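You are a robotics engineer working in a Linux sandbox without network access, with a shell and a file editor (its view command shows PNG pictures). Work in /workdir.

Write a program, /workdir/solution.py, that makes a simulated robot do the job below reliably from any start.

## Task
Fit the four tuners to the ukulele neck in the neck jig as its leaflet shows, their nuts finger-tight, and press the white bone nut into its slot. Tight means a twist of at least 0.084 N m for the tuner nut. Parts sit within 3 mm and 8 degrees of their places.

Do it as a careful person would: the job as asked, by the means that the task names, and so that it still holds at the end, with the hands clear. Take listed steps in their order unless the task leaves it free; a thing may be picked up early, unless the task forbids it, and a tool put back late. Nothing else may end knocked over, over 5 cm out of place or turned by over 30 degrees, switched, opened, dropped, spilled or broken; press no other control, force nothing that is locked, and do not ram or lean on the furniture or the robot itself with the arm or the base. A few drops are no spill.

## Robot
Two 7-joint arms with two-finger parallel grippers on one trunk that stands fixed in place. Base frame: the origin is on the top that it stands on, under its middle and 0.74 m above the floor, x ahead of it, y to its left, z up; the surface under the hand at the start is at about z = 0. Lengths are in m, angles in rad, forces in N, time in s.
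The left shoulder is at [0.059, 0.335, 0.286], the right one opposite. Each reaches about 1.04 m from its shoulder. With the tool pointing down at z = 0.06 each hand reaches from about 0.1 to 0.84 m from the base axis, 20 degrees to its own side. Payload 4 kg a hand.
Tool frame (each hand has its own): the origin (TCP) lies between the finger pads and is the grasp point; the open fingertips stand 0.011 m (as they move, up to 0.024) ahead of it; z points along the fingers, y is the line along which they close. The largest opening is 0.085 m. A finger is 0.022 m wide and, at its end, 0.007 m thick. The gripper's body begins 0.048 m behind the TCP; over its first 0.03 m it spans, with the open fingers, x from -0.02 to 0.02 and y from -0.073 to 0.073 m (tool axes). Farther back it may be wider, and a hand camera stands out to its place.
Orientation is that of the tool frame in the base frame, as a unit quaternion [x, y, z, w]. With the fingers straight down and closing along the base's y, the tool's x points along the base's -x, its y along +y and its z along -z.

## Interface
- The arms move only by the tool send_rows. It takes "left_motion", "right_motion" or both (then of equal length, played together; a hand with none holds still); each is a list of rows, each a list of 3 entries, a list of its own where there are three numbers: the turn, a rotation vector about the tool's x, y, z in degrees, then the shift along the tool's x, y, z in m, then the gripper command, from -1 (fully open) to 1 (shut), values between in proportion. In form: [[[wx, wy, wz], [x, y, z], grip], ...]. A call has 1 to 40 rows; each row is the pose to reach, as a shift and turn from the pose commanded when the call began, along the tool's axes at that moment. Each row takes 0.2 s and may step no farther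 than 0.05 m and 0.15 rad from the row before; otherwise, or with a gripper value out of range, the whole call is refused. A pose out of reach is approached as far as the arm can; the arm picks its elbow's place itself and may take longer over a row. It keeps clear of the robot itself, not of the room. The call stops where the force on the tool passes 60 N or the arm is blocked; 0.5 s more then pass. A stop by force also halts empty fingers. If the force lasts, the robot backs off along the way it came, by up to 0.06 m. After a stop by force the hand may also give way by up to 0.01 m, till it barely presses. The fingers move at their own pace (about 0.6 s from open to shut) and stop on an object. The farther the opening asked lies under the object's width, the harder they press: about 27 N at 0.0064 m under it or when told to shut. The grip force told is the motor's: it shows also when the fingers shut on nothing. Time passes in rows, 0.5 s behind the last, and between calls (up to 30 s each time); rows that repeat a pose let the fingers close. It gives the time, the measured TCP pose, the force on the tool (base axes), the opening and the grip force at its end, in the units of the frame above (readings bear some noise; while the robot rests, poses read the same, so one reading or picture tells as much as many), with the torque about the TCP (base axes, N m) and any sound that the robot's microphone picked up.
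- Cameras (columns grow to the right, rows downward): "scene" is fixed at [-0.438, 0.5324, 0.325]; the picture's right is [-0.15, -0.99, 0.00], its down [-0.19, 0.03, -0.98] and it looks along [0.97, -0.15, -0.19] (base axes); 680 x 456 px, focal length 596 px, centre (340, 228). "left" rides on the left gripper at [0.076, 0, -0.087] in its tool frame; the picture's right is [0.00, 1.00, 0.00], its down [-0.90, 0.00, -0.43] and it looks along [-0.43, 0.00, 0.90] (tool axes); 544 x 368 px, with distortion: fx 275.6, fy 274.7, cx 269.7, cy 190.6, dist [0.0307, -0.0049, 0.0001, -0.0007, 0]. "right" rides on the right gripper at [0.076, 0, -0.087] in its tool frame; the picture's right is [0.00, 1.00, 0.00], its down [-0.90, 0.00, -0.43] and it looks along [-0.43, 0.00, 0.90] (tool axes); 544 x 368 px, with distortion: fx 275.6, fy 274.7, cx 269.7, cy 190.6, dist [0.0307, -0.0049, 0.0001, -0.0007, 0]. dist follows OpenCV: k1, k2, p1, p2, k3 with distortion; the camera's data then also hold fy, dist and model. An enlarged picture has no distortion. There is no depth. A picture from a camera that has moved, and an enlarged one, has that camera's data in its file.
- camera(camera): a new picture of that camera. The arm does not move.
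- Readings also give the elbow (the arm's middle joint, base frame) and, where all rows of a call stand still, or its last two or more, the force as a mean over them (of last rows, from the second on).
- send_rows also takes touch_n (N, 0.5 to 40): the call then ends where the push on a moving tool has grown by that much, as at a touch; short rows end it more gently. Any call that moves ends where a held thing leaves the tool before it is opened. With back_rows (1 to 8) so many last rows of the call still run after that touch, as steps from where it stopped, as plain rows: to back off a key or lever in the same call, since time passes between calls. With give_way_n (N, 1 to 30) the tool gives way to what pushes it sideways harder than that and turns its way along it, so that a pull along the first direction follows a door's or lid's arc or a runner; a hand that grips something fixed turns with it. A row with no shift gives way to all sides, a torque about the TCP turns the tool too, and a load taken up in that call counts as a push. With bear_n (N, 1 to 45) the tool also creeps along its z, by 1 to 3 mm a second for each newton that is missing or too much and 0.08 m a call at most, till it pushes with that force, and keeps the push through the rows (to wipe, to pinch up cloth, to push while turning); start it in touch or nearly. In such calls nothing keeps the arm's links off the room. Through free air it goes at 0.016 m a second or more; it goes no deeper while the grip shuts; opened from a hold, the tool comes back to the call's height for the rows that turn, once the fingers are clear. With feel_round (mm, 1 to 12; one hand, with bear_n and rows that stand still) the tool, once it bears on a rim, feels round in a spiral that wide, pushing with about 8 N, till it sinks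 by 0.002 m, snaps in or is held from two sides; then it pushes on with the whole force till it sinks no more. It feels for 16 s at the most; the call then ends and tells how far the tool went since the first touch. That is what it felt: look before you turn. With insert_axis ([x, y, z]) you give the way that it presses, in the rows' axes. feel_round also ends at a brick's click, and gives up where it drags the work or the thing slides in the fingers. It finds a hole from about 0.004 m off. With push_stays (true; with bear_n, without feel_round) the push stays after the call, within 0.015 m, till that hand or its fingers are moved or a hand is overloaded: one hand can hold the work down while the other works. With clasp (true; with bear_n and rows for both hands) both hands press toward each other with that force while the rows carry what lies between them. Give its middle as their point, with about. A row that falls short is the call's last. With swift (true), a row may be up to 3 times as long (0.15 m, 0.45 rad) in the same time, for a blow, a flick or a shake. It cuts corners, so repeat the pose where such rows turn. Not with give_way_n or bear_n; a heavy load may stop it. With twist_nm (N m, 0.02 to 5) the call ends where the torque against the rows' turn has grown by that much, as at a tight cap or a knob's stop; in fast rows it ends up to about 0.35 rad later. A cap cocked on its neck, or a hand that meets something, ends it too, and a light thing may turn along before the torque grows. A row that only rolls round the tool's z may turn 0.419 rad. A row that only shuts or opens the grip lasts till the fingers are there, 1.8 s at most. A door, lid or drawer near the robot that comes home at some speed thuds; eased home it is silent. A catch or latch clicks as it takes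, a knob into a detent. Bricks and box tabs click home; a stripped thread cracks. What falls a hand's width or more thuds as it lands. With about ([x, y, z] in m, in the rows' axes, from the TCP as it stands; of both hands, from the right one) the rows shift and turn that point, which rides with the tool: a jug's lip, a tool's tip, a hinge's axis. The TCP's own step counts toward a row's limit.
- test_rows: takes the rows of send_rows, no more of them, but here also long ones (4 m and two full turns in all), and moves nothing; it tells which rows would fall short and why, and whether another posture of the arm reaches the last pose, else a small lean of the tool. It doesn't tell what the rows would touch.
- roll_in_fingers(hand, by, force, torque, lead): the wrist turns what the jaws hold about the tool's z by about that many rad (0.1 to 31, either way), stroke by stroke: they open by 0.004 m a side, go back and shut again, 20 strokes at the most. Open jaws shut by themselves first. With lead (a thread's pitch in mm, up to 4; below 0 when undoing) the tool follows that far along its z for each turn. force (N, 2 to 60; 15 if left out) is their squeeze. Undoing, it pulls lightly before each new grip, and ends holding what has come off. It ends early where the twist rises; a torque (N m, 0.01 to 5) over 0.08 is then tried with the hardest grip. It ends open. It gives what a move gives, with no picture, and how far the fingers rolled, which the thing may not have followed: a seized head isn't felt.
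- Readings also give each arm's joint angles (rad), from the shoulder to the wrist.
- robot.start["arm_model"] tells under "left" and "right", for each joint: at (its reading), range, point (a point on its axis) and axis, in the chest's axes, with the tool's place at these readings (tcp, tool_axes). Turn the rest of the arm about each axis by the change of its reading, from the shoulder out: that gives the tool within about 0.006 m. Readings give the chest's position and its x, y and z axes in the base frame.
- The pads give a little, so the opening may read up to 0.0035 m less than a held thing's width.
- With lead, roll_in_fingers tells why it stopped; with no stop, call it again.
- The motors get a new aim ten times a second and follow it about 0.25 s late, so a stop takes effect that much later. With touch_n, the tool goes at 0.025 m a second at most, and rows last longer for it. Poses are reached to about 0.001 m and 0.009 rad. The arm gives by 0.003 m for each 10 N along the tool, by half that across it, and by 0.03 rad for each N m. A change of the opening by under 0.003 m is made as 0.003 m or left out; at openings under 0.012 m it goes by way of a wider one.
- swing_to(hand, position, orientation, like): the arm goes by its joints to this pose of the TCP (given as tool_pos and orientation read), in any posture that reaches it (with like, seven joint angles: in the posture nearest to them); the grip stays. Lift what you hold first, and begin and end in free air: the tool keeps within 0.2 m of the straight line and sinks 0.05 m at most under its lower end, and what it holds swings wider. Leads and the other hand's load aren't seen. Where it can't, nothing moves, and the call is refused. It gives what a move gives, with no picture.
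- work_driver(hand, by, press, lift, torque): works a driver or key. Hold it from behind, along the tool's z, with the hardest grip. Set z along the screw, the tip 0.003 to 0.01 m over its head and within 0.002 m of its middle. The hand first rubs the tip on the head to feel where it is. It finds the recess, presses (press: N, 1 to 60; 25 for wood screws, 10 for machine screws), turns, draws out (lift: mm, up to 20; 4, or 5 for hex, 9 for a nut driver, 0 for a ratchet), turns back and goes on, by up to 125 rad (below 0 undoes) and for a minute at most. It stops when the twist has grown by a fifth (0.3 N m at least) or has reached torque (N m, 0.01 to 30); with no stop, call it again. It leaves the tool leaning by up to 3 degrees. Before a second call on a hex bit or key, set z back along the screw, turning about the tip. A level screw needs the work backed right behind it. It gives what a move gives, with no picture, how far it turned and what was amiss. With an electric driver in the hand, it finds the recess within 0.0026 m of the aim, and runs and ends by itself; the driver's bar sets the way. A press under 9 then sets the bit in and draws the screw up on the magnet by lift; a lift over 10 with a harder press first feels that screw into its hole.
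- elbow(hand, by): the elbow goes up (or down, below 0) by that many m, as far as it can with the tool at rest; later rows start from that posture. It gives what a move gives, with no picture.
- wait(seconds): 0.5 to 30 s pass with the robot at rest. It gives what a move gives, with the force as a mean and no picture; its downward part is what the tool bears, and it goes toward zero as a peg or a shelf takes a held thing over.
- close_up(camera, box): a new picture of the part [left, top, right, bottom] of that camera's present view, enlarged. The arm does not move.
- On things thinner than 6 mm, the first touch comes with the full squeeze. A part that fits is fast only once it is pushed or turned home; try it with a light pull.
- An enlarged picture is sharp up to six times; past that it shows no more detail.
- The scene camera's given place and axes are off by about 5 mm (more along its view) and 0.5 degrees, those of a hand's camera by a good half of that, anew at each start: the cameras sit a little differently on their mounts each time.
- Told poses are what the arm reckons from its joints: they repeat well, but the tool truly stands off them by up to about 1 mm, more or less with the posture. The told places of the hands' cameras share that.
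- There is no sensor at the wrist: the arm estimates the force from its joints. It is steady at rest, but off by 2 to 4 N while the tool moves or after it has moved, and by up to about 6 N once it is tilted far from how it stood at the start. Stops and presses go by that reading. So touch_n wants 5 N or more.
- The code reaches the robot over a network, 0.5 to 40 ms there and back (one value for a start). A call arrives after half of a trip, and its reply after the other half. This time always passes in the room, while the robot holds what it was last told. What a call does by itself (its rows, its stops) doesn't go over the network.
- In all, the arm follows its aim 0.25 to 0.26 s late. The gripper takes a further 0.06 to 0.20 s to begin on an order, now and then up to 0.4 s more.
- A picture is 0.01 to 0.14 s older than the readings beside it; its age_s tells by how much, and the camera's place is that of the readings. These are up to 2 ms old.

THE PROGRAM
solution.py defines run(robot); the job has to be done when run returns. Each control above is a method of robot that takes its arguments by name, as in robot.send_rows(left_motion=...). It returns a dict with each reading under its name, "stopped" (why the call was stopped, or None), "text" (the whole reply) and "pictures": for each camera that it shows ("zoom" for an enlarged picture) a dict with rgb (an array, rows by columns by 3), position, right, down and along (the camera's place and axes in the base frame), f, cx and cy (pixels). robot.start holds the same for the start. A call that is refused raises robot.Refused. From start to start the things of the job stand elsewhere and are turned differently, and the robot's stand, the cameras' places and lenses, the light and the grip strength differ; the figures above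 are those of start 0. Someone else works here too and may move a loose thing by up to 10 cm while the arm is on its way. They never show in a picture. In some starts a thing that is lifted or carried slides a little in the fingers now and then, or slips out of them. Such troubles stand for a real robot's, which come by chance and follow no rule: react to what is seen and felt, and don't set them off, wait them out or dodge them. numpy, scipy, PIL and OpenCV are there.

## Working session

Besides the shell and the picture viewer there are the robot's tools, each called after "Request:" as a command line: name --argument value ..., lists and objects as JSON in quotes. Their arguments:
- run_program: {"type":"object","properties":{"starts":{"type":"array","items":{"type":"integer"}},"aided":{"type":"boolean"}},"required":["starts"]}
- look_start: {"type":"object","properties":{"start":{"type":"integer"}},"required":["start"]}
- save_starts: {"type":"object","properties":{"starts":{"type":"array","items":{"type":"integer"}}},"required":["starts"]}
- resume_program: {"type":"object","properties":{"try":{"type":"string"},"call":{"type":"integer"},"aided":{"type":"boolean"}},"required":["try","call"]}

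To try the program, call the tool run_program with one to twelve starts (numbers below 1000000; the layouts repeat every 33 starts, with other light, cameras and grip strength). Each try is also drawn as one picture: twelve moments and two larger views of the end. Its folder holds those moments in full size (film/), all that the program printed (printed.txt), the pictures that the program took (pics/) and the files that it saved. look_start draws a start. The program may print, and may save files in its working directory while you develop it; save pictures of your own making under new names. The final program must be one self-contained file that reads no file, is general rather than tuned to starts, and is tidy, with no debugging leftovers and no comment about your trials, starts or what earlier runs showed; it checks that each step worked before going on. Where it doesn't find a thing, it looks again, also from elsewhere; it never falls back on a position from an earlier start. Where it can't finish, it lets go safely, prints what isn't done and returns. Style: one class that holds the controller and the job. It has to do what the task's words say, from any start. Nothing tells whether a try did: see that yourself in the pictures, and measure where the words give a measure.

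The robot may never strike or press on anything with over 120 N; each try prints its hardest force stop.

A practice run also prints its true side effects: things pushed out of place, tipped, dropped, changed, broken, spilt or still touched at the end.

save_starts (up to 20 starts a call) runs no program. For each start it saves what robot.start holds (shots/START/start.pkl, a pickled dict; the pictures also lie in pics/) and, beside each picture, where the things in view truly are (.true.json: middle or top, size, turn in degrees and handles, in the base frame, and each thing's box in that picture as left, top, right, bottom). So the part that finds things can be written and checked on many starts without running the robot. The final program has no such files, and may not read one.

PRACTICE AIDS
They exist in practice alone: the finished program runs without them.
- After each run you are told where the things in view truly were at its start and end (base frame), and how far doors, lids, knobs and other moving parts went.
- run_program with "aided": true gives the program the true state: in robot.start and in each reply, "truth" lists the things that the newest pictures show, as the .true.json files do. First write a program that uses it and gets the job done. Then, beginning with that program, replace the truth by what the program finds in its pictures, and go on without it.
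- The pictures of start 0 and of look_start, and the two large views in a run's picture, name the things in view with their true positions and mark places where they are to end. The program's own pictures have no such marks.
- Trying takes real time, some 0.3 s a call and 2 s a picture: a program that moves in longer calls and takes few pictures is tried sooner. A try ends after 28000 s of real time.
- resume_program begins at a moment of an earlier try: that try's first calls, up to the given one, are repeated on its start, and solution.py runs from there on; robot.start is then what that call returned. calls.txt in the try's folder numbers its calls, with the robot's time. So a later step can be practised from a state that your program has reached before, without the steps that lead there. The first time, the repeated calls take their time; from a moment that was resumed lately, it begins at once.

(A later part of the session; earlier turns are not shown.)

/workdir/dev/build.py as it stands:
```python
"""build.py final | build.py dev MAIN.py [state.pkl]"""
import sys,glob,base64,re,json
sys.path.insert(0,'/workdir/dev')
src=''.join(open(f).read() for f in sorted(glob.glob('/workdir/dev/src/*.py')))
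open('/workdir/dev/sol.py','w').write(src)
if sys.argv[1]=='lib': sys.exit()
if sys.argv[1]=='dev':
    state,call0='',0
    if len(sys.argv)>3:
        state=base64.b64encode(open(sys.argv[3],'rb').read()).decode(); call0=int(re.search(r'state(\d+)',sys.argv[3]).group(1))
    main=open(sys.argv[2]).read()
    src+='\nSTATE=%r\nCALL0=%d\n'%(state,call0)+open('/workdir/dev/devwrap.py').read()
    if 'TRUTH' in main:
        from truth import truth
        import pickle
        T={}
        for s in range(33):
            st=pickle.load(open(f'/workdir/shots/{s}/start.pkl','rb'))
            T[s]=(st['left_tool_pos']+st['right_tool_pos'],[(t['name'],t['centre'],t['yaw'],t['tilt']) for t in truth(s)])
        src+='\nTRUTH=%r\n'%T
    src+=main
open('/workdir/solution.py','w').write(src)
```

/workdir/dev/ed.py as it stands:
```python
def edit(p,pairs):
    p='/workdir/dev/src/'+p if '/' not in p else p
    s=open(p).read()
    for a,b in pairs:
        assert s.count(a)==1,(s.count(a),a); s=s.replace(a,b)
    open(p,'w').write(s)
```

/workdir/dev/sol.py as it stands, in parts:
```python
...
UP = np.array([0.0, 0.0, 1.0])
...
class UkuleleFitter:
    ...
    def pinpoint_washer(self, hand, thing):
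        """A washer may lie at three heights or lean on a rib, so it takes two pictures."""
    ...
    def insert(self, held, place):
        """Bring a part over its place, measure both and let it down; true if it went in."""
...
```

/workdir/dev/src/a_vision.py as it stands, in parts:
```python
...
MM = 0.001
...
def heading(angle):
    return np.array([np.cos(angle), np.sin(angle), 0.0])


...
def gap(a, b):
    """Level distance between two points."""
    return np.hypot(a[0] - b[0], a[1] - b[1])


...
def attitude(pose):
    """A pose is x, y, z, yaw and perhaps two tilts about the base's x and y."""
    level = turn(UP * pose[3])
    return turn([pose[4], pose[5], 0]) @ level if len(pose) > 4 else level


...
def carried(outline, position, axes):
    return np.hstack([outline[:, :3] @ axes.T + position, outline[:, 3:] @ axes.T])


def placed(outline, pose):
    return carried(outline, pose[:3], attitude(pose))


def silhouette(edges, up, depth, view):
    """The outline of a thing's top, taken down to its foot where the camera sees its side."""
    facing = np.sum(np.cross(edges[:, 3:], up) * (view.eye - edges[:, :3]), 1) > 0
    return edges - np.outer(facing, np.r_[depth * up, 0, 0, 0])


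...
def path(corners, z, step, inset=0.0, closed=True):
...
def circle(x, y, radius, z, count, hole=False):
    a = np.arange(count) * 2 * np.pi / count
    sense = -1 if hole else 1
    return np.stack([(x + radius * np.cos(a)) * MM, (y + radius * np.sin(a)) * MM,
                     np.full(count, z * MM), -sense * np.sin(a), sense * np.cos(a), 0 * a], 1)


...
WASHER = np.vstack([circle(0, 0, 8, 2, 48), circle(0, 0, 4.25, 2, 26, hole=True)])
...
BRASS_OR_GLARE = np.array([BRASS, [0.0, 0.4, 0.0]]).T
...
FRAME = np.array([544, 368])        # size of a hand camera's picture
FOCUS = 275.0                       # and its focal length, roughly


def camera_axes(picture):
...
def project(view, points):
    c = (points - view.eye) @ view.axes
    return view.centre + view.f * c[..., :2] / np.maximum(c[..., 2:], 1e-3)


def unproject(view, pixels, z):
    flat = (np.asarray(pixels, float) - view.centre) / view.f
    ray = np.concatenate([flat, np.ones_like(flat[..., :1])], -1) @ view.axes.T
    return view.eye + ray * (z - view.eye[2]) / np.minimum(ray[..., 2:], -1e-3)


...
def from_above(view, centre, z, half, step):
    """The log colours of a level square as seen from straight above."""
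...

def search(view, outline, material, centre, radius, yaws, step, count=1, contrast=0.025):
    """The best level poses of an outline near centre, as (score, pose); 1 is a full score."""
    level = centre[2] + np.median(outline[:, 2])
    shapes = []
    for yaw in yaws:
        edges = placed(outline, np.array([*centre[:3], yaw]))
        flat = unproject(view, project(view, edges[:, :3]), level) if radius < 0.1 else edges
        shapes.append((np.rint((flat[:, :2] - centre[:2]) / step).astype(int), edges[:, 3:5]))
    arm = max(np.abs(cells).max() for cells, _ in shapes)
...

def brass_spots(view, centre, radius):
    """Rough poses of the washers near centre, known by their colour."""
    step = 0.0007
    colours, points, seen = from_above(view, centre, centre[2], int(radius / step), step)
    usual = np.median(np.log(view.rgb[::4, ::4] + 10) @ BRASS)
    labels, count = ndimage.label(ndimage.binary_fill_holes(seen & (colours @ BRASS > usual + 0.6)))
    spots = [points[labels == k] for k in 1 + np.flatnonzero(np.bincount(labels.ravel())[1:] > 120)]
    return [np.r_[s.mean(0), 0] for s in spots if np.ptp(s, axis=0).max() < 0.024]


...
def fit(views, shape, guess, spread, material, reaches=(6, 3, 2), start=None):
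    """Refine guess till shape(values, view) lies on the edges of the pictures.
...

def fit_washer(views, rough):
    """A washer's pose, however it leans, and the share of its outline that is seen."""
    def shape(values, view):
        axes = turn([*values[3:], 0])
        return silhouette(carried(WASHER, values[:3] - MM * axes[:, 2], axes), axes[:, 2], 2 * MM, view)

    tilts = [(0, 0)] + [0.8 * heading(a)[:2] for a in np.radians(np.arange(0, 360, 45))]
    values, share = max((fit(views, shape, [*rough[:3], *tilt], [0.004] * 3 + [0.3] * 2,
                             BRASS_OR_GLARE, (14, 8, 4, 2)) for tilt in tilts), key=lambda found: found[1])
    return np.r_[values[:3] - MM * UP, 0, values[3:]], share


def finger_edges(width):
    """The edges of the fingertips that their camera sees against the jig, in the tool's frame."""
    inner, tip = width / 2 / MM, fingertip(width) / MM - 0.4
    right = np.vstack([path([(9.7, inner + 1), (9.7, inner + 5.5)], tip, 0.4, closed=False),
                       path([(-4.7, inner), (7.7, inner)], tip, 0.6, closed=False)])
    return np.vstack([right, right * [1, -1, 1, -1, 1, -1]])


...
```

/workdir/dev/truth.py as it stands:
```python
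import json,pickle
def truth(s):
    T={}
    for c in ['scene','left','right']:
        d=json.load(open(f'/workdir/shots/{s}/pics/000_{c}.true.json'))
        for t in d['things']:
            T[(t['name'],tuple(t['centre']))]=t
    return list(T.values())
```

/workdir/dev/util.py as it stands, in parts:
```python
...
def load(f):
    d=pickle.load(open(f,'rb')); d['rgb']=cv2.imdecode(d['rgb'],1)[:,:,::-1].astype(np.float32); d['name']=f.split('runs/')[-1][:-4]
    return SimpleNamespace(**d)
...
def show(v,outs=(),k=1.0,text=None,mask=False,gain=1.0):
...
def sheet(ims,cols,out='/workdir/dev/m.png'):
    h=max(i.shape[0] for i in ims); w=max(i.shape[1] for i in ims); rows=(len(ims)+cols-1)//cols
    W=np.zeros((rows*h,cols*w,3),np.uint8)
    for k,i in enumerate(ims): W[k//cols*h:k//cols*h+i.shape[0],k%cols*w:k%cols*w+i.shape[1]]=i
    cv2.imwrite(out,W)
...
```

View /workdir/dev/m.png

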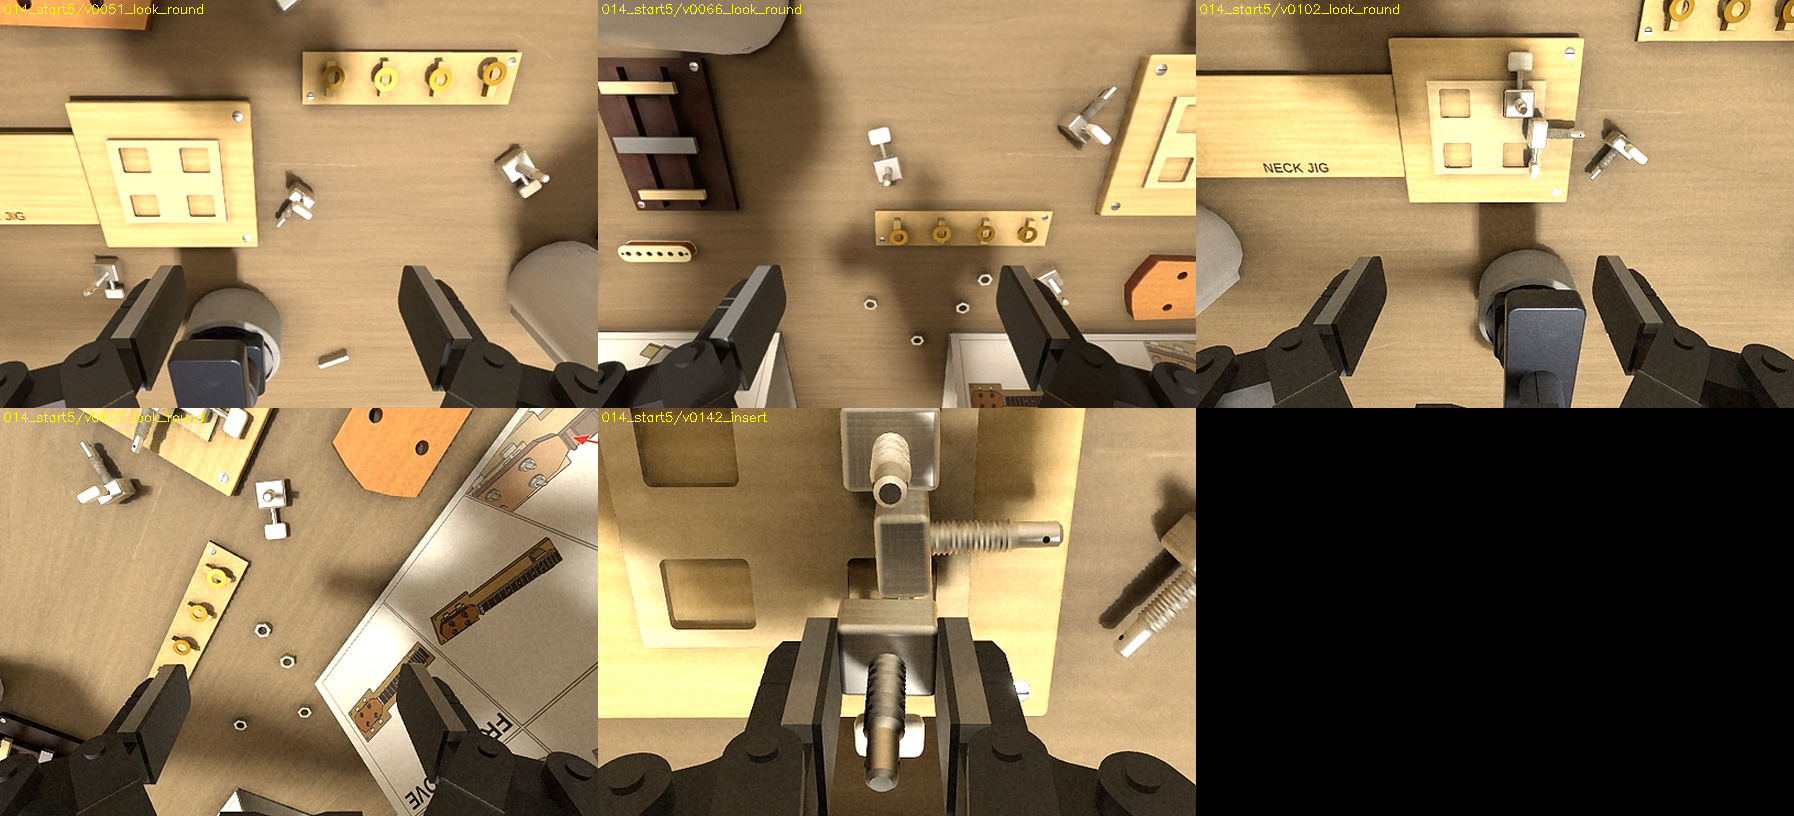

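```bash
cd /workdir && cp -r dev/src dev/src_014 && cat > /tmp/e1.py <<'EOF'
import sys; sys.path.insert(0,'/workdir/dev')
from ed import edit
import re
f='/workdir/dev/src/a_vision.py'
s=open(f).read()
a=s.index('def search(view, outline'); b=s.index('def brass_spots')
s=s[:a]+'''def matches(view, outlines, material, centre, radius, step):
    """How well each outline fits the picture for each level shift of it; 1 is a full score."""
    level = np.median(outlines[0][:, 2])
    shapes = []
    for edges in outlines:
        flat = unproject(view, project(view, edges[:, :3]), level) if radius < 0.1 else edges
        shapes.append((np.rint((flat[:, :2] - centre[:2]) / step).astype(int), edges[:, 3:5]))
    arm = max(np.abs(cells).max() for cells, _ in shapes)
    span = int(np.ceil(radius / step))
    colours, _, seen = from_above(view, centre, level, span + arm, step)
    scores = np.full((len(shapes), 2 * span + 1, 2 * span + 1), -1.0, np.float32)
    for weights in material.reshape(3, -1).T:
        shade = (colours @ weights).astype(np.float32)
        slope = np.stack([ndimage.gaussian_filter(shade, 1.0, order=o) for o in ((0, 1), (1, 0))], -1)
        slope /= np.sqrt(np.sum(slope ** 2, -1, keepdims=True) + CONTRAST ** 2)
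        slope *= ndimage.binary_erosion(seen)[..., None]
        for score, (cells, tangents) in zip(scores, shapes):
            (x0, y0), (x1, y1) = cells.min(0), cells.max(0)
            stencil = np.zeros((y1 - y0 + 1, x1 - x0 + 1, 2), np.float32)
            np.add.at(stencil, (cells[:, 1] - y0, cells[:, 0] - x0), tangents[:, ::-1] * [-1, 1])
            part = np.ascontiguousarray(slope[arm + y0:arm + y1 + 2 * span + 1, arm + x0:arm + x1 + 2 * span + 1])
            np.maximum(score, cv2.matchTemplate(part, stencil, cv2.TM_CCORR) / len(cells), out=score)
    return scores


def peaks(scores, poses, step, count=1):
    """The best of these matches, each as its score and its pose moved to where it fits."""
    best, found = scores.max(0), []
    for _ in range(count):
        _, score, _, (i, j) = cv2.minMaxLoc(best)
        pose = poses[scores[:, j, i].argmax()].copy()
        pose[:2] += (np.array([i, j]) - len(best) // 2) * step
        found.append((score, pose))
        cv2.circle(best, (i, j), int(0.012 / step), -1.0, -1)
    return found


def search(view, outline, material, centre, radius, yaws, step, count=1):
    """The best level poses of an outline near centre, as (score, pose)."""
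    poses = [np.r_[centre[:3], yaw] for yaw in yaws]
    scores = matches(view, [placed(outline, pose) for pose in poses], material, centre, radius, step)
    return peaks(scores, poses, step, count)


'''+s[b:]
a=s.index('def fit_washer'); b=s.index('def finger_edges')
s=s[:a]+'''def washer_edges(pose, view):
    """The outline of a washer whose pose is that of its middle."""
    axes = attitude(pose)
    return silhouette(carried(WASHER, pose[:3] - MM * axes[:, 2], axes), axes[:, 2], 2 * MM, view)


def find_washer(views, near):
    """The score and the pose of a washer's middle, at whatever height and tilt it lies."""
    tilts = [(0, 0)] + [tilt * heading(a)[:2] for tilt in (0.55, 0.95) for a in np.radians(np.arange(0, 360, 15))]
    found, step = [], 0.0005
    for z in near[2] + np.arange(-11, 12, 2) * MM:
        centre = unproject(views[0], project(views[0], near[:3]), z)
        poses = [np.r_[centre, 0, tilt] for tilt in tilts]
        scores = [matches(view, [washer_edges(pose, view) for pose in poses], BRASS_OR_GLARE, centre, 0.014, step)
                  for view in views]
        found += peaks(np.mean(scores, 0), poses, step)
    score, pose = max(found, key=lambda f: f[0])
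    spread = [0.001, 0.001, 0.002, 1e-6] + [0.1 if pose[4:].any() else 1e-6] * 2
    return score, fit(views, washer_edges, pose, spread, BRASS_OR_GLARE, (3, 2))[0]


'''+s[b:]
s=s.replace('''FOCUS = 275.0                       # and its focal length, roughly
''','''FOCUS = 275.0                       # and its focal length, roughly
CONTRAST = 0.025                    # an edge counts in full if it is well over this steep
''')
open(f,'w').write(s)
EOF
python3 /tmp/e1.py; cat > dev/t9.py <<'EOF'
import sys; sys.path.insert(0,'/workdir/dev')
from util import *
ims=[]
for run in sys.argv[1:]:
    fs=sorted(glob.glob(f'runs/{run}/v*pinpoint_washer.pkl')); vs=[load(f) for f in fs]
    vs=[v for v in vs if v.f>450]
    for a,b in zip(vs[::2],vs[1::2]):
        ws=[t for t in (a.truth or []) if 'washer' in t['name']]
        mid=unproject(a,np.array(a.size)/2,0.012)
        t0=time.time(); score,pose=find_washer([a,b],mid); dt=time.time()-t0
        t=min(ws,key=lambda t:gap(t['centre'],mid)) if ws else dict(centre=pose[:3],tilt=-1)
        print(a.name[:20],'%.2f'%score,'err',np.round((pose[:3]-t['centre'])*1000,1),'z',t['centre'][2],'tilt %.0f/%d'%(np.degrees(np.hypot(*pose[4:])),t['tilt']),'%.1fs'%dt)
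        for v in (a,b):
            im=show(v,[washer_edges(pose,v)],text=''); c=project(v,pose[:3]).astype(int); im=cv2.copyMakeBorder(im,70,70,70,70,0)[c[1]:c[1]+140,c[0]:c[0]+140].copy()
            cv2.putText(im,v.name[9:18]+' %.2f'%score,(1,10),0,0.35,(0,255,255),1); ims.append(im)
sheet(ims,12)
EOF
python3 dev/t9.py 014_start0 014_start6 014_start23 012_start1 012_start28 012_start5
```

```text
014_start0/v0117_pin 0.99 err [ 0.8  0.2 -2.1] z 0.015 tilt 0/0 2.3s
014_start0/v0124_pin 0.91 err [ 0.7 -0.8  0.7] z 0.015 tilt 0/0 2.6s
014_start0/v0143_pin 0.95 err [-0.2 -0.  -0.8] z 0.015 tilt 0/0 2.4s
014_start0/v0161_pin 0.90 err [ 1.4 -0.8  1.1] z 0.015 tilt 0/0 2.4s
014_start0/v0179_pin 0.81 err [-1.1 -0.9 -4.8] z 0.013 tilt 25/54 3.2s
014_start0/v0185_pin 0.97 err [-0.7 -0.9 -3. ] z 0.013 tilt 0/54 3.0s
014_start6/v0122_pin 0.47 err [  4.    3.9 -13.7] z 0.013 tilt 55/56 2.4s
014_start6/v0131_pin 0.93 err [ 1.6 -0.6 -2.7] z 0.015 tilt 0/0 2.7s
014_start6/v0149_pin 0.98 err [ 2.5 -0.4 -1.7] z 0.015 tilt 0/0 2.4s
014_start6/v0155_pin 0.93 err [ 2.7 -1.5  2.7] z 0.015 tilt 0/0 2.5s
014_start6/v0164_pin 0.98 err [-0.5 -0.9 -1.1] z 0.007 tilt 0/0 2.9s
014_start6/v0175_pin 0.98 err [-1.  -1.8 -0.2] z 0.007 tilt 0/0 3.1s
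014_start6/v0186_pin 0.98 err [-0.6 -0.3 -2.5] z 0.007 tilt 0/0 2.6s
014_start6/v0197_pin 0.98 err [-0.5  1.  -5. ] z 0.007 tilt 0/0 2.6s
014_start6/v0206_pin 0.98 err [-0.6 -0.4 -2.3] z 0.007 tilt 0/0 3.2s
014_start6/v0217_pin 0.98 err [-0.9 -0.3 -1.8] z 0.007 tilt 0/0 2.6s
014_start6/v0228_pin 0.99 err [-0.4 -0.  -2.2] z 0.007 tilt 0/0 2.4s
014_start23/v0117_pi 0.57 err [ 1.1  2.2 -2.9] z 0.012 tilt 53/54 2.6s
014_start23/v0124_pi 0.50 err [ 0.1  1.1 -1.2] z 0.012 tilt 54/54 2.4s
014_start23/v0146_pi 0.96 err [-0.4  0.9 -1.4] z 0.007 tilt 0/0 2.5s
014_start23/v0157_pi 0.95 err [-0.4  0.9 -2. ] z 0.007 tilt 0/0 2.3s
014_start23/v0168_pi 0.95 err [-0.2  0.6 -1.2] z 0.007 tilt 0/0 2.3s
014_start23/v0179_pi 0.92 err [-0.7  0.6 -2.2] z 0.007 tilt 0/0 2.3s
014_start23/v0191_pi 0.90 err [-0.9  0.9 -1.4] z 0.007 tilt 0/0 2.3s
014_start23/v0202_pi 0.87 err [-0.5  0.7 -2. ] z 0.007 tilt 0/0 2.4s
014_start23/v0213_pi 0.99 err [-1.1  1.3 -2.4] z 0.007 tilt 0/0 2.3s
014_start23/v0225_pi 0.98 err [-0.4  1.4 -2.9] z 0.007 tilt 0/0 2.3s
012_start1/v0116_pin 0.98 err [ 0.5  0.4 -2. ] z 0.015 tilt 0/0 2.6s
012_start1/v0123_pin 0.98 err [ 0.8 -0.2 -2.2] z 0.015 tilt 0/0 2.5s
012_start28/v0111_pi 0.98 err [-0.1  0.1 -2.2] z 0.015 tilt 0/0 2.5s
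012_start28/v0118_pi 0.96 err [ 0.3 -0.6 -0.9] z 0.015 tilt 0/0 2.7s
012_start28/v0128_pi 0.92 err [-1.3 -0.7 -2.6] z 0.013 tilt 0/51 2.7s
012_start28/v0134_pi 0.97 err [-0.2  0.5  0.4] z 0.013 tilt 0/51 3.0s
012_start5/v0136_pin 0.98 err [ 0.4 -0.1 -0.4] z 0.015 tilt 0/0 3.2s
012_start5/v0143_pin 0.92 err [ 0.3 -0.1 -0.7] z 0.015 tilt 0/0 2.8s
012_start5/v0158_pin 0.99 err [ 0.9  1.3 -1.7] z 0.015 tilt 0/0 2.7s
```

View /workdir/dev/m.png

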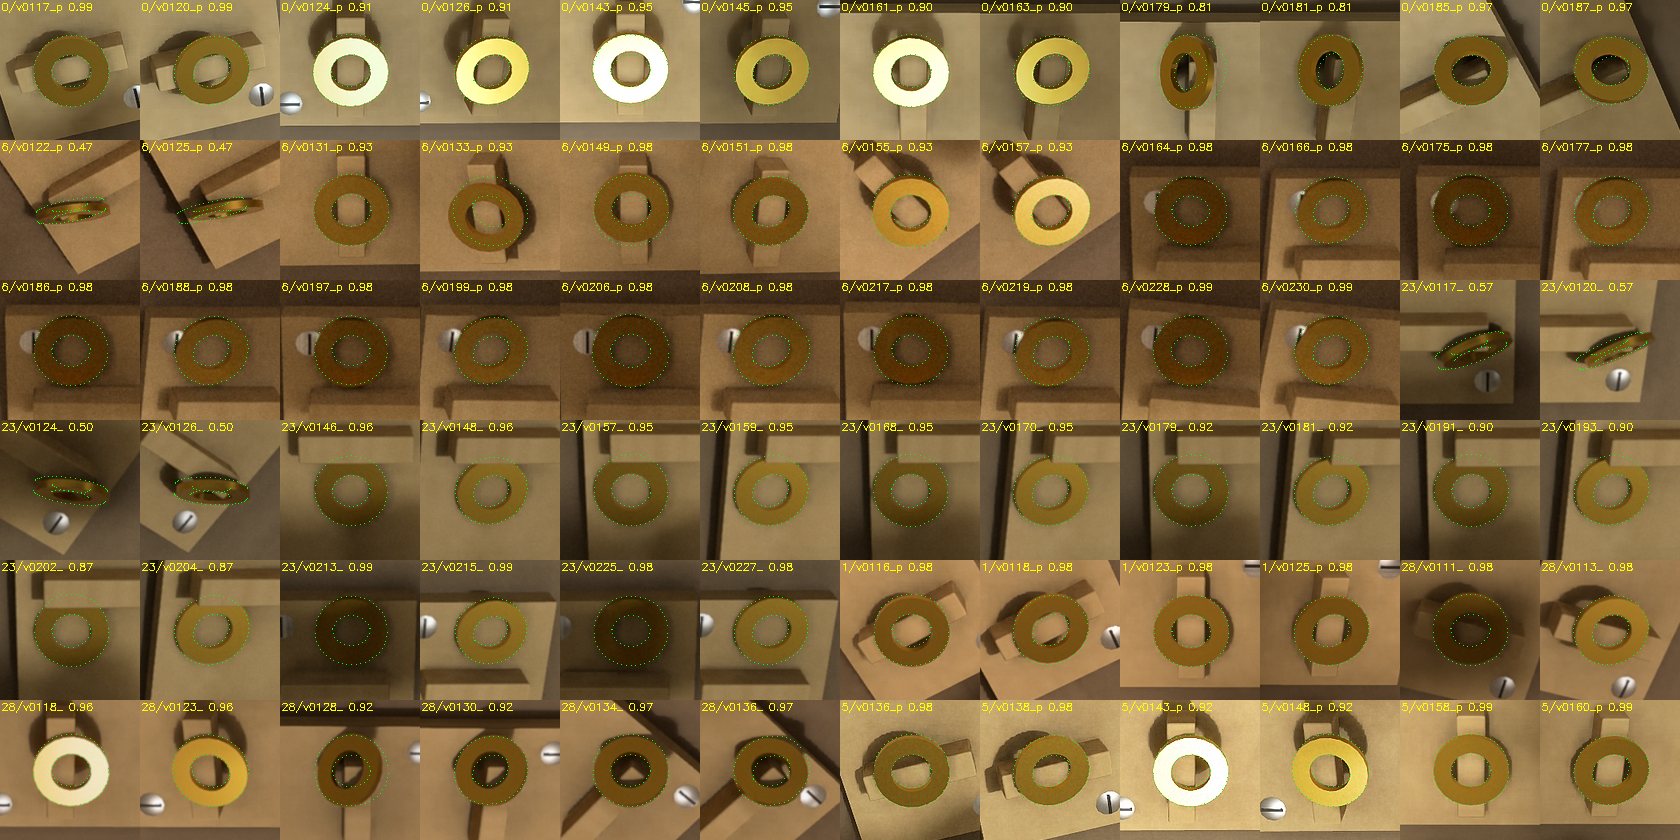

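```bash
cd /workdir && cat > /tmp/e2.py <<'EOF'
import sys; sys.path.insert(0,'/workdir/dev')
from ed import edit
f='/workdir/dev/src/a_vision.py'
edit(f,[('''        flat = unproject(view, project(view, edges[:, :3]), level) if radius < 0.1 else edges
        shapes.append((np.rint((flat[:, :2] - centre[:2]) / step).astype(int), edges[:, 3:5]))
''','''        ends = np.array([edges[:, :3], edges[:, :3] + 1e-4 * edges[:, 3:]])
        flat, ahead = (unproject(view, project(view, ends), level) if radius < 0.1 else ends)[..., :2]
        tangents = (ahead - flat) / (np.linalg.norm(ahead - flat, axis=1, keepdims=True) + 1e-12)
        shapes.append((np.rint((flat - centre[:2]) / step).astype(int), tangents))
''')])
s=open(f).read()
a=s.index('def find_washer'); b=s.index('def finger_edges')
s=s[:a]+'''def find_washer(views, near):
    """A washer's middle and tilt from two pictures, and the share of its outline that they show."""
    def shape(values, view):
        # The arm may stand a little off its told pose in the second picture.
        return washer_edges(values[:6] + np.r_[values[6:], 0, 0, 0, 0] * (view is views[1]), view)

    fits, step = [], 0.0006
    for tilt in [(0, 0)] + [0.8 * heading(a)[:2] for a in np.radians(np.arange(0, 360, 45))]:
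        found = []
        for z in near[2] + np.arange(-12, 13, 3) * MM:
            pose = np.r_[unproject(views[0], project(views[0], near[:3]), z), 0, tilt]
            scores = sum(matches(view, [washer_edges(pose, view)], BRASS_OR_GLARE, pose, 0.014, step) for view in views)
            found += peaks(scores, [pose], step)
        fits.append(fit(views, shape, np.r_[max(found, key=lambda f: f[0])[1], 0, 0],
                        [0.002, 0.002, 0.004, 1e-6, 0.3, 0.3, 0.0005, 0.0005], BRASS_OR_GLARE, (6, 4, 3, 2)))
    values, share = max(fits, key=lambda f: f[1])
    return values[:6], share


'''+s[b:]
open(f,'w').write(s)
EOF
python3 /tmp/e2.py; sed -i 's/score,pose=find_washer/pose,score=find_washer/' dev/t9.py; python3 dev/t9.py 014_start0 014_start6 014_start23 012_start1 012_start28 012_start5; python3 - <<'EOF'
import sys; sys.path.insert(0,'/workdir/dev')
from truth import truth
for s in range(33):
    print(s,[(round(t['centre'][2]*1000),t['tilt']) for t in truth(s) if 'washer' in t['name']])
EOF
```

```text
014_start0/v0117_pin 0.88 err [ 1.1  0.5 -2.7] z 0.015 tilt 1/0 2.0s
014_start0/v0124_pin 0.83 err [-0.3  0.1 -1.2] z 0.015 tilt 7/0 1.7s
014_start0/v0143_pin 0.76 err [-0.5  0.3 -2.7] z 0.015 tilt 4/0 1.9s
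014_start0/v0161_pin 0.76 err [ 0.5  0.2 -0.7] z 0.015 tilt 8/0 1.5s
014_start0/v0179_pin 0.80 err [-0.3 -0.3 -3.5] z 0.013 tilt 54/54 1.5s
014_start0/v0185_pin 0.81 err [-1.  -1.  -3.7] z 0.013 tilt 9/54 1.5s
014_start6/v0122_pin 0.45 err [  5.9   1.9 -16.9] z 0.013 tilt 43/56 1.5s
014_start6/v0131_pin 0.87 err [ 1.6 -0.6 -2.9] z 0.015 tilt 3/0 1.5s
014_start6/v0149_pin 0.84 err [ 2.8 -0.3 -3.8] z 0.015 tilt 1/0 1.7s
014_start6/v0155_pin 0.80 err [ 1.6 -0.6  0.2] z 0.015 tilt 5/0 2.1s
014_start6/v0164_pin 0.97 err [-0.4  0.3 -3.6] z 0.007 tilt 3/0 1.7s
014_start6/v0175_pin 0.94 err [-0.8 -0.6 -2.7] z 0.007 tilt 0/0 1.4s
014_start6/v0186_pin 0.89 err [-0.6  0.4 -4. ] z 0.007 tilt 3/0 1.4s
014_start6/v0197_pin 0.92 err [-0.5  1.3 -4.9] z 0.007 tilt 5/0 1.4s
014_start6/v0206_pin 0.93 err [-0.6  0.6 -4.2] z 0.007 tilt 4/0 1.6s
014_start6/v0217_pin 0.93 err [-0.8  0.4 -3.7] z 0.007 tilt 4/0 1.5s
014_start6/v0228_pin 0.92 err [-0.5  0.6 -3.6] z 0.007 tilt 4/0 1.4s
014_start23/v0117_pi 0.52 err [-0.5  2.  -2. ] z 0.012 tilt 39/54 1.5s
014_start23/v0124_pi 0.64 err [-0.5  1.5 -2.4] z 0.012 tilt 54/54 1.4s
014_start23/v0146_pi 0.86 err [-0.4  1.5 -2.6] z 0.007 tilt 3/0 1.4s
014_start23/v0157_pi 0.88 err [-0.3  1.6 -3.6] z 0.007 tilt 3/0 1.4s
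014_start23/v0168_pi 0.89 err [-0.2  1.5 -3.2] z 0.007 tilt 3/0 1.4s
014_start23/v0179_pi 0.84 err [-0.7  0.9 -3.3] z 0.007 tilt 3/0 1.4s
014_start23/v0191_pi 0.85 err [-0.9  1.4 -2.6] z 0.007 tilt 2/0 1.4s
014_start23/v0202_pi 0.83 err [-0.5  1.  -2.5] z 0.007 tilt 2/0 1.4s
014_start23/v0213_pi 0.98 err [-1.1  1.7 -3.3] z 0.007 tilt 1/0 1.4s
014_start23/v0225_pi 0.97 err [-0.4  1.8 -3.5] z 0.007 tilt 1/0 1.5s
012_start1/v0116_pin 0.83 err [ 0.7  1.  -2.9] z 0.015 tilt 1/0 1.4s
012_start1/v0123_pin 0.84 err [ 1.6 -0.3 -4.1] z 0.015 tilt 3/0 1.4s
012_start28/v0111_pi 0.86 err [-0.2  0.3 -3.1] z 0.015 tilt 1/0 1.5s
012_start28/v0118_pi 0.88 err [-0.6 -0.6 -2.5] z 0.015 tilt 1/0 1.5s
012_start28/v0128_pi 0.86 err [-1.  -0.1 -2.6] z 0.013 tilt 50/51 1.4s
012_start28/v0134_pi 0.84 err [-0.9 -0.3 -2.1] z 0.013 tilt 48/51 1.4s
012_start5/v0136_pin 0.92 err [ 0.6  0.8 -2. ] z 0.015 tilt 2/0 1.4s
012_start5/v0143_pin 0.84 err [-0.1 -0.1 -1.5] z 0.015 tilt 2/0 1.5s
012_start5/v0158_pin 0.89 err [ 1.8  1.2 -3.9] z 0.015 tilt 3/0 1.5s
0 [(15, 0), (13, 54), (15, 0), (15, 0)]
1 [(15, 0), (15, 0), (15, 0), (15, 0)]
2 [(15, 0), (15, 0), (15, 0), (15, 0)]
3 [(15, 0), (15, 0), (15, 0), (15, 0)]
4 [(15, 0), (15, 0), (15, 0), (15, 0)]
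5 [(15, 0), (15, 0), (15, 0), (15, 0)]
6 [(13, 56), (15, 0), (15, 0), (7, 0)]
7 [(15, 0), (15, 0), (15, 0), (15, 0)]
8 [(15, 0), (15, 0), (15, 0), (15, 0)]
9 [(15, 0), (13, 54), (15, 0), (7, 0)]
10 [(15, 0), (15, 0), (12, 44), (15, 0)]
11 [(15, 0), (15, 0), (15, 0), (15, 0)]
12 [(15, 0), (15, 0), (15, 0), (7, 0)]
13 [(15, 0), (15, 0), (15, 0), (15, 0)]
14 [(12, 49), (15, 0), (15, 0), (15, 0)]
15 [(15, 0), (15, 0), (15, 0), (11, 36)]
16 [(15, 0), (15, 0), (15, 0), (11, 32)]
17 [(15, 0), (15, 0), (15, 0), (15, 0)]
18 [(15, 0), (15, 0), (15, 0), (15, 0)]
19 [(15, 0), (12, 45), (15, 0), (15, 0)]
20 [(15, 0), (15, 0), (15, 0), (7, 0)]
21 [(7, 0), (15, 0), (15, 0), (15, 0)]
22 [(15, 0), (15, 0), (15, 0), (7, 0)]
23 [(12, 54), (11, 32), (7, 0), (7, 0)]
24 [(15, 0), (15, 0), (15, 0), (15, 0)]
25 [(12, 47), (15, 0), (15, 0), (15, 0)]
26 [(15, 0), (15, 0), (15, 0), (15, 0)]
27 [(15, 0), (12, 47), (15, 0), (11, 34)]
28 [(15, 0), (15, 0), (15, 0), (13, 51)]
29 [(15, 0), (13, 54), (15, 0), (11, 33)]
30 [(15, 0), (15, 0), (15, 0), (7, 0)]
31 [(15, 0), (15, 0), (15, 8), (15, 0)]
32 [(15, 0), (15, 0), (13, 54), (13, 49)]
```

```bash
cd /workdir && cat > dev/t10.py <<'EOF'
import sys; sys.path.insert(0,'/workdir/dev')
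from util import *
res=[]
for run in sys.argv[1:]:
    vs=[v for v in map(load,sorted(glob.glob(f'runs/{run}/v*pinpoint_washer.pkl'))) if v.f>450]
    for v in vs:
        ws=[t for t in (v.truth or []) if 'washer' in t['name']]
        mid=unproject(v,np.array(v.size)/2,0.012); t=min(ws,key=lambda t:gap(t['centre'],mid))
        if t['tilt']: continue
        z=t['centre'][2]
        def shape(val,view):
            o=np.vstack([circle(0,0,val[2],2,48),circle(0,0,val[3],2,26,hole=True)])
            return silhouette(carried(o,np.r_[val[:2],z-MM],np.eye(3)),UP,val[4]*MM,view)
        val,sh=fit([v],shape,[*t['centre'][:2],8,4.25,2],[0.002,0.002,0.3,0.3,0.5],BRASS_OR_GLARE,(10,6,3,2))
        res.append(val[2:]); print(v.name[:18],np.round(val[2:],2),round(sh,2), end=' | ' if len(res)%3 else '\n')
print(np.median(res,0),np.std(res,0))
EOF
python3 dev/t10.py 014_start0 014_start6 014_start23 012_start1 012_start28 012_start5
```

```text
014_start0/v0117_p [7.84 4.33 1.64] 0.86 | 014_start0/v0120_p [7.85 4.26 1.72] 0.82 | 014_start0/v0124_p [7.9  4.38 0.81] 1.0
014_start0/v0126_p [7.87 4.36 0.67] 0.93 | 014_start0/v0143_p [7.89 4.35 0.84] 1.0 | 014_start0/v0145_p [7.86 4.24 1.89] 0.82
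014_start0/v0161_p [7.88 4.38 0.82] 1.0 | 014_start0/v0163_p [7.68 4.19 1.38] 0.92 | 014_start6/v0131_p [7.82 4.39 1.91] 0.96
014_start6/v0133_p [7.79 4.5  2.01] 0.89 | 014_start6/v0149_p [7.78 4.45 2.08] 0.88 | 014_start6/v0151_p [7.81 4.45 1.9 ] 0.91
014_start6/v0155_p [7.91 4.25 1.63] 0.84 | 014_start6/v0157_p [7.88 4.43 0.99] 0.86 | 014_start6/v0164_p [7.82 4.4  1.99] 0.92
014_start6/v0166_p [7.83 4.32 1.56] 1.0 | 014_start6/v0175_p [7.82 4.38 1.99] 0.95 | 014_start6/v0177_p [7.84 4.35 1.67] 1.0
014_start6/v0186_p [7.8  4.42 2.04] 0.91 | 014_start6/v0188_p [7.85 4.33 1.62] 0.97 | 014_start6/v0197_p [7.82 4.45 1.96] 0.92
014_start6/v0199_p [7.82 4.31 1.57] 0.99 | 014_start6/v0206_p [7.83 4.35 1.94] 0.96 | 014_start6/v0208_p [7.8  4.34 1.66] 1.0
014_start6/v0217_p [7.82 4.3  2.04] 0.95 | 014_start6/v0219_p [7.82 4.31 1.57] 0.91 | 014_start6/v0228_p [7.84 4.4  2.02] 0.99
014_start6/v0230_p [7.81 4.34 1.67] 0.95 | 014_start23/v0146_ [7.82 4.37 1.8 ] 0.81 | 014_start23/v0148_ [7.93 4.27 1.51] 0.84
014_start23/v0157_ [7.81 4.35 1.71] 0.81 | 014_start23/v0159_ [7.93 4.26 1.43] 0.86 | 014_start23/v0168_ [7.86 4.35 1.67] 0.85
014_start23/v0170_ [7.94 4.25 1.4 ] 0.88 | 014_start23/v0179_ [7.85 4.34 1.63] 0.8 | 014_start23/v0181_ [7.94 4.26 1.45] 0.85
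014_start23/v0191_ [7.87 4.32 1.63] 0.81 | 014_start23/v0193_ [7.93 4.25 1.48] 0.86 | 014_start23/v0202_ [7.87 4.3  1.6 ] 0.78
014_start23/v0204_ [7.95 4.26 1.5 ] 0.82 | 014_start23/v0213_ [7.82 4.39 1.95] 1.0 | 014_start23/v0215_ [7.96 4.22 1.39] 1.0
014_start23/v0225_ [7.83 4.36 1.99] 1.0 | 014_start23/v0227_ [7.94 4.25 1.4 ] 0.96 | 012_start1/v0116_p [7.81 4.4  1.7 ] 0.91
012_start1/v0118_p [7.87 4.28 1.66] 0.81 | 012_start1/v0123_p [7.77 4.48 2.18] 0.89 | 012_start1/v0125_p [7.84 4.39 1.85] 0.91
012_start28/v0111_ [7.76 4.36 1.75] 0.95 | 012_start28/v0113_ [7.86 4.28 1.63] 0.88 | 012_start28/v0118_ [7.9  4.34 0.87] 1.0
012_start28/v0123_ [7.9  4.32 0.82] 1.0 | 012_start5/v0136_p [7.78 4.2  1.77] 0.89 | 012_start5/v0138_p [7.93 4.17 1.74] 0.88
012_start5/v0143_p [7.9  4.39 0.85] 1.0 | 012_start5/v0148_p [7.89 4.39 0.83] 1.0 | 012_start5/v0158_p [7.82 4.36 1.92] 0.93
012_start5/v0160_p [7.8  4.4  1.88] 0.86 | [7.8426 4.3446 1.6588] [0.0545 0.0716 0.3812]
```

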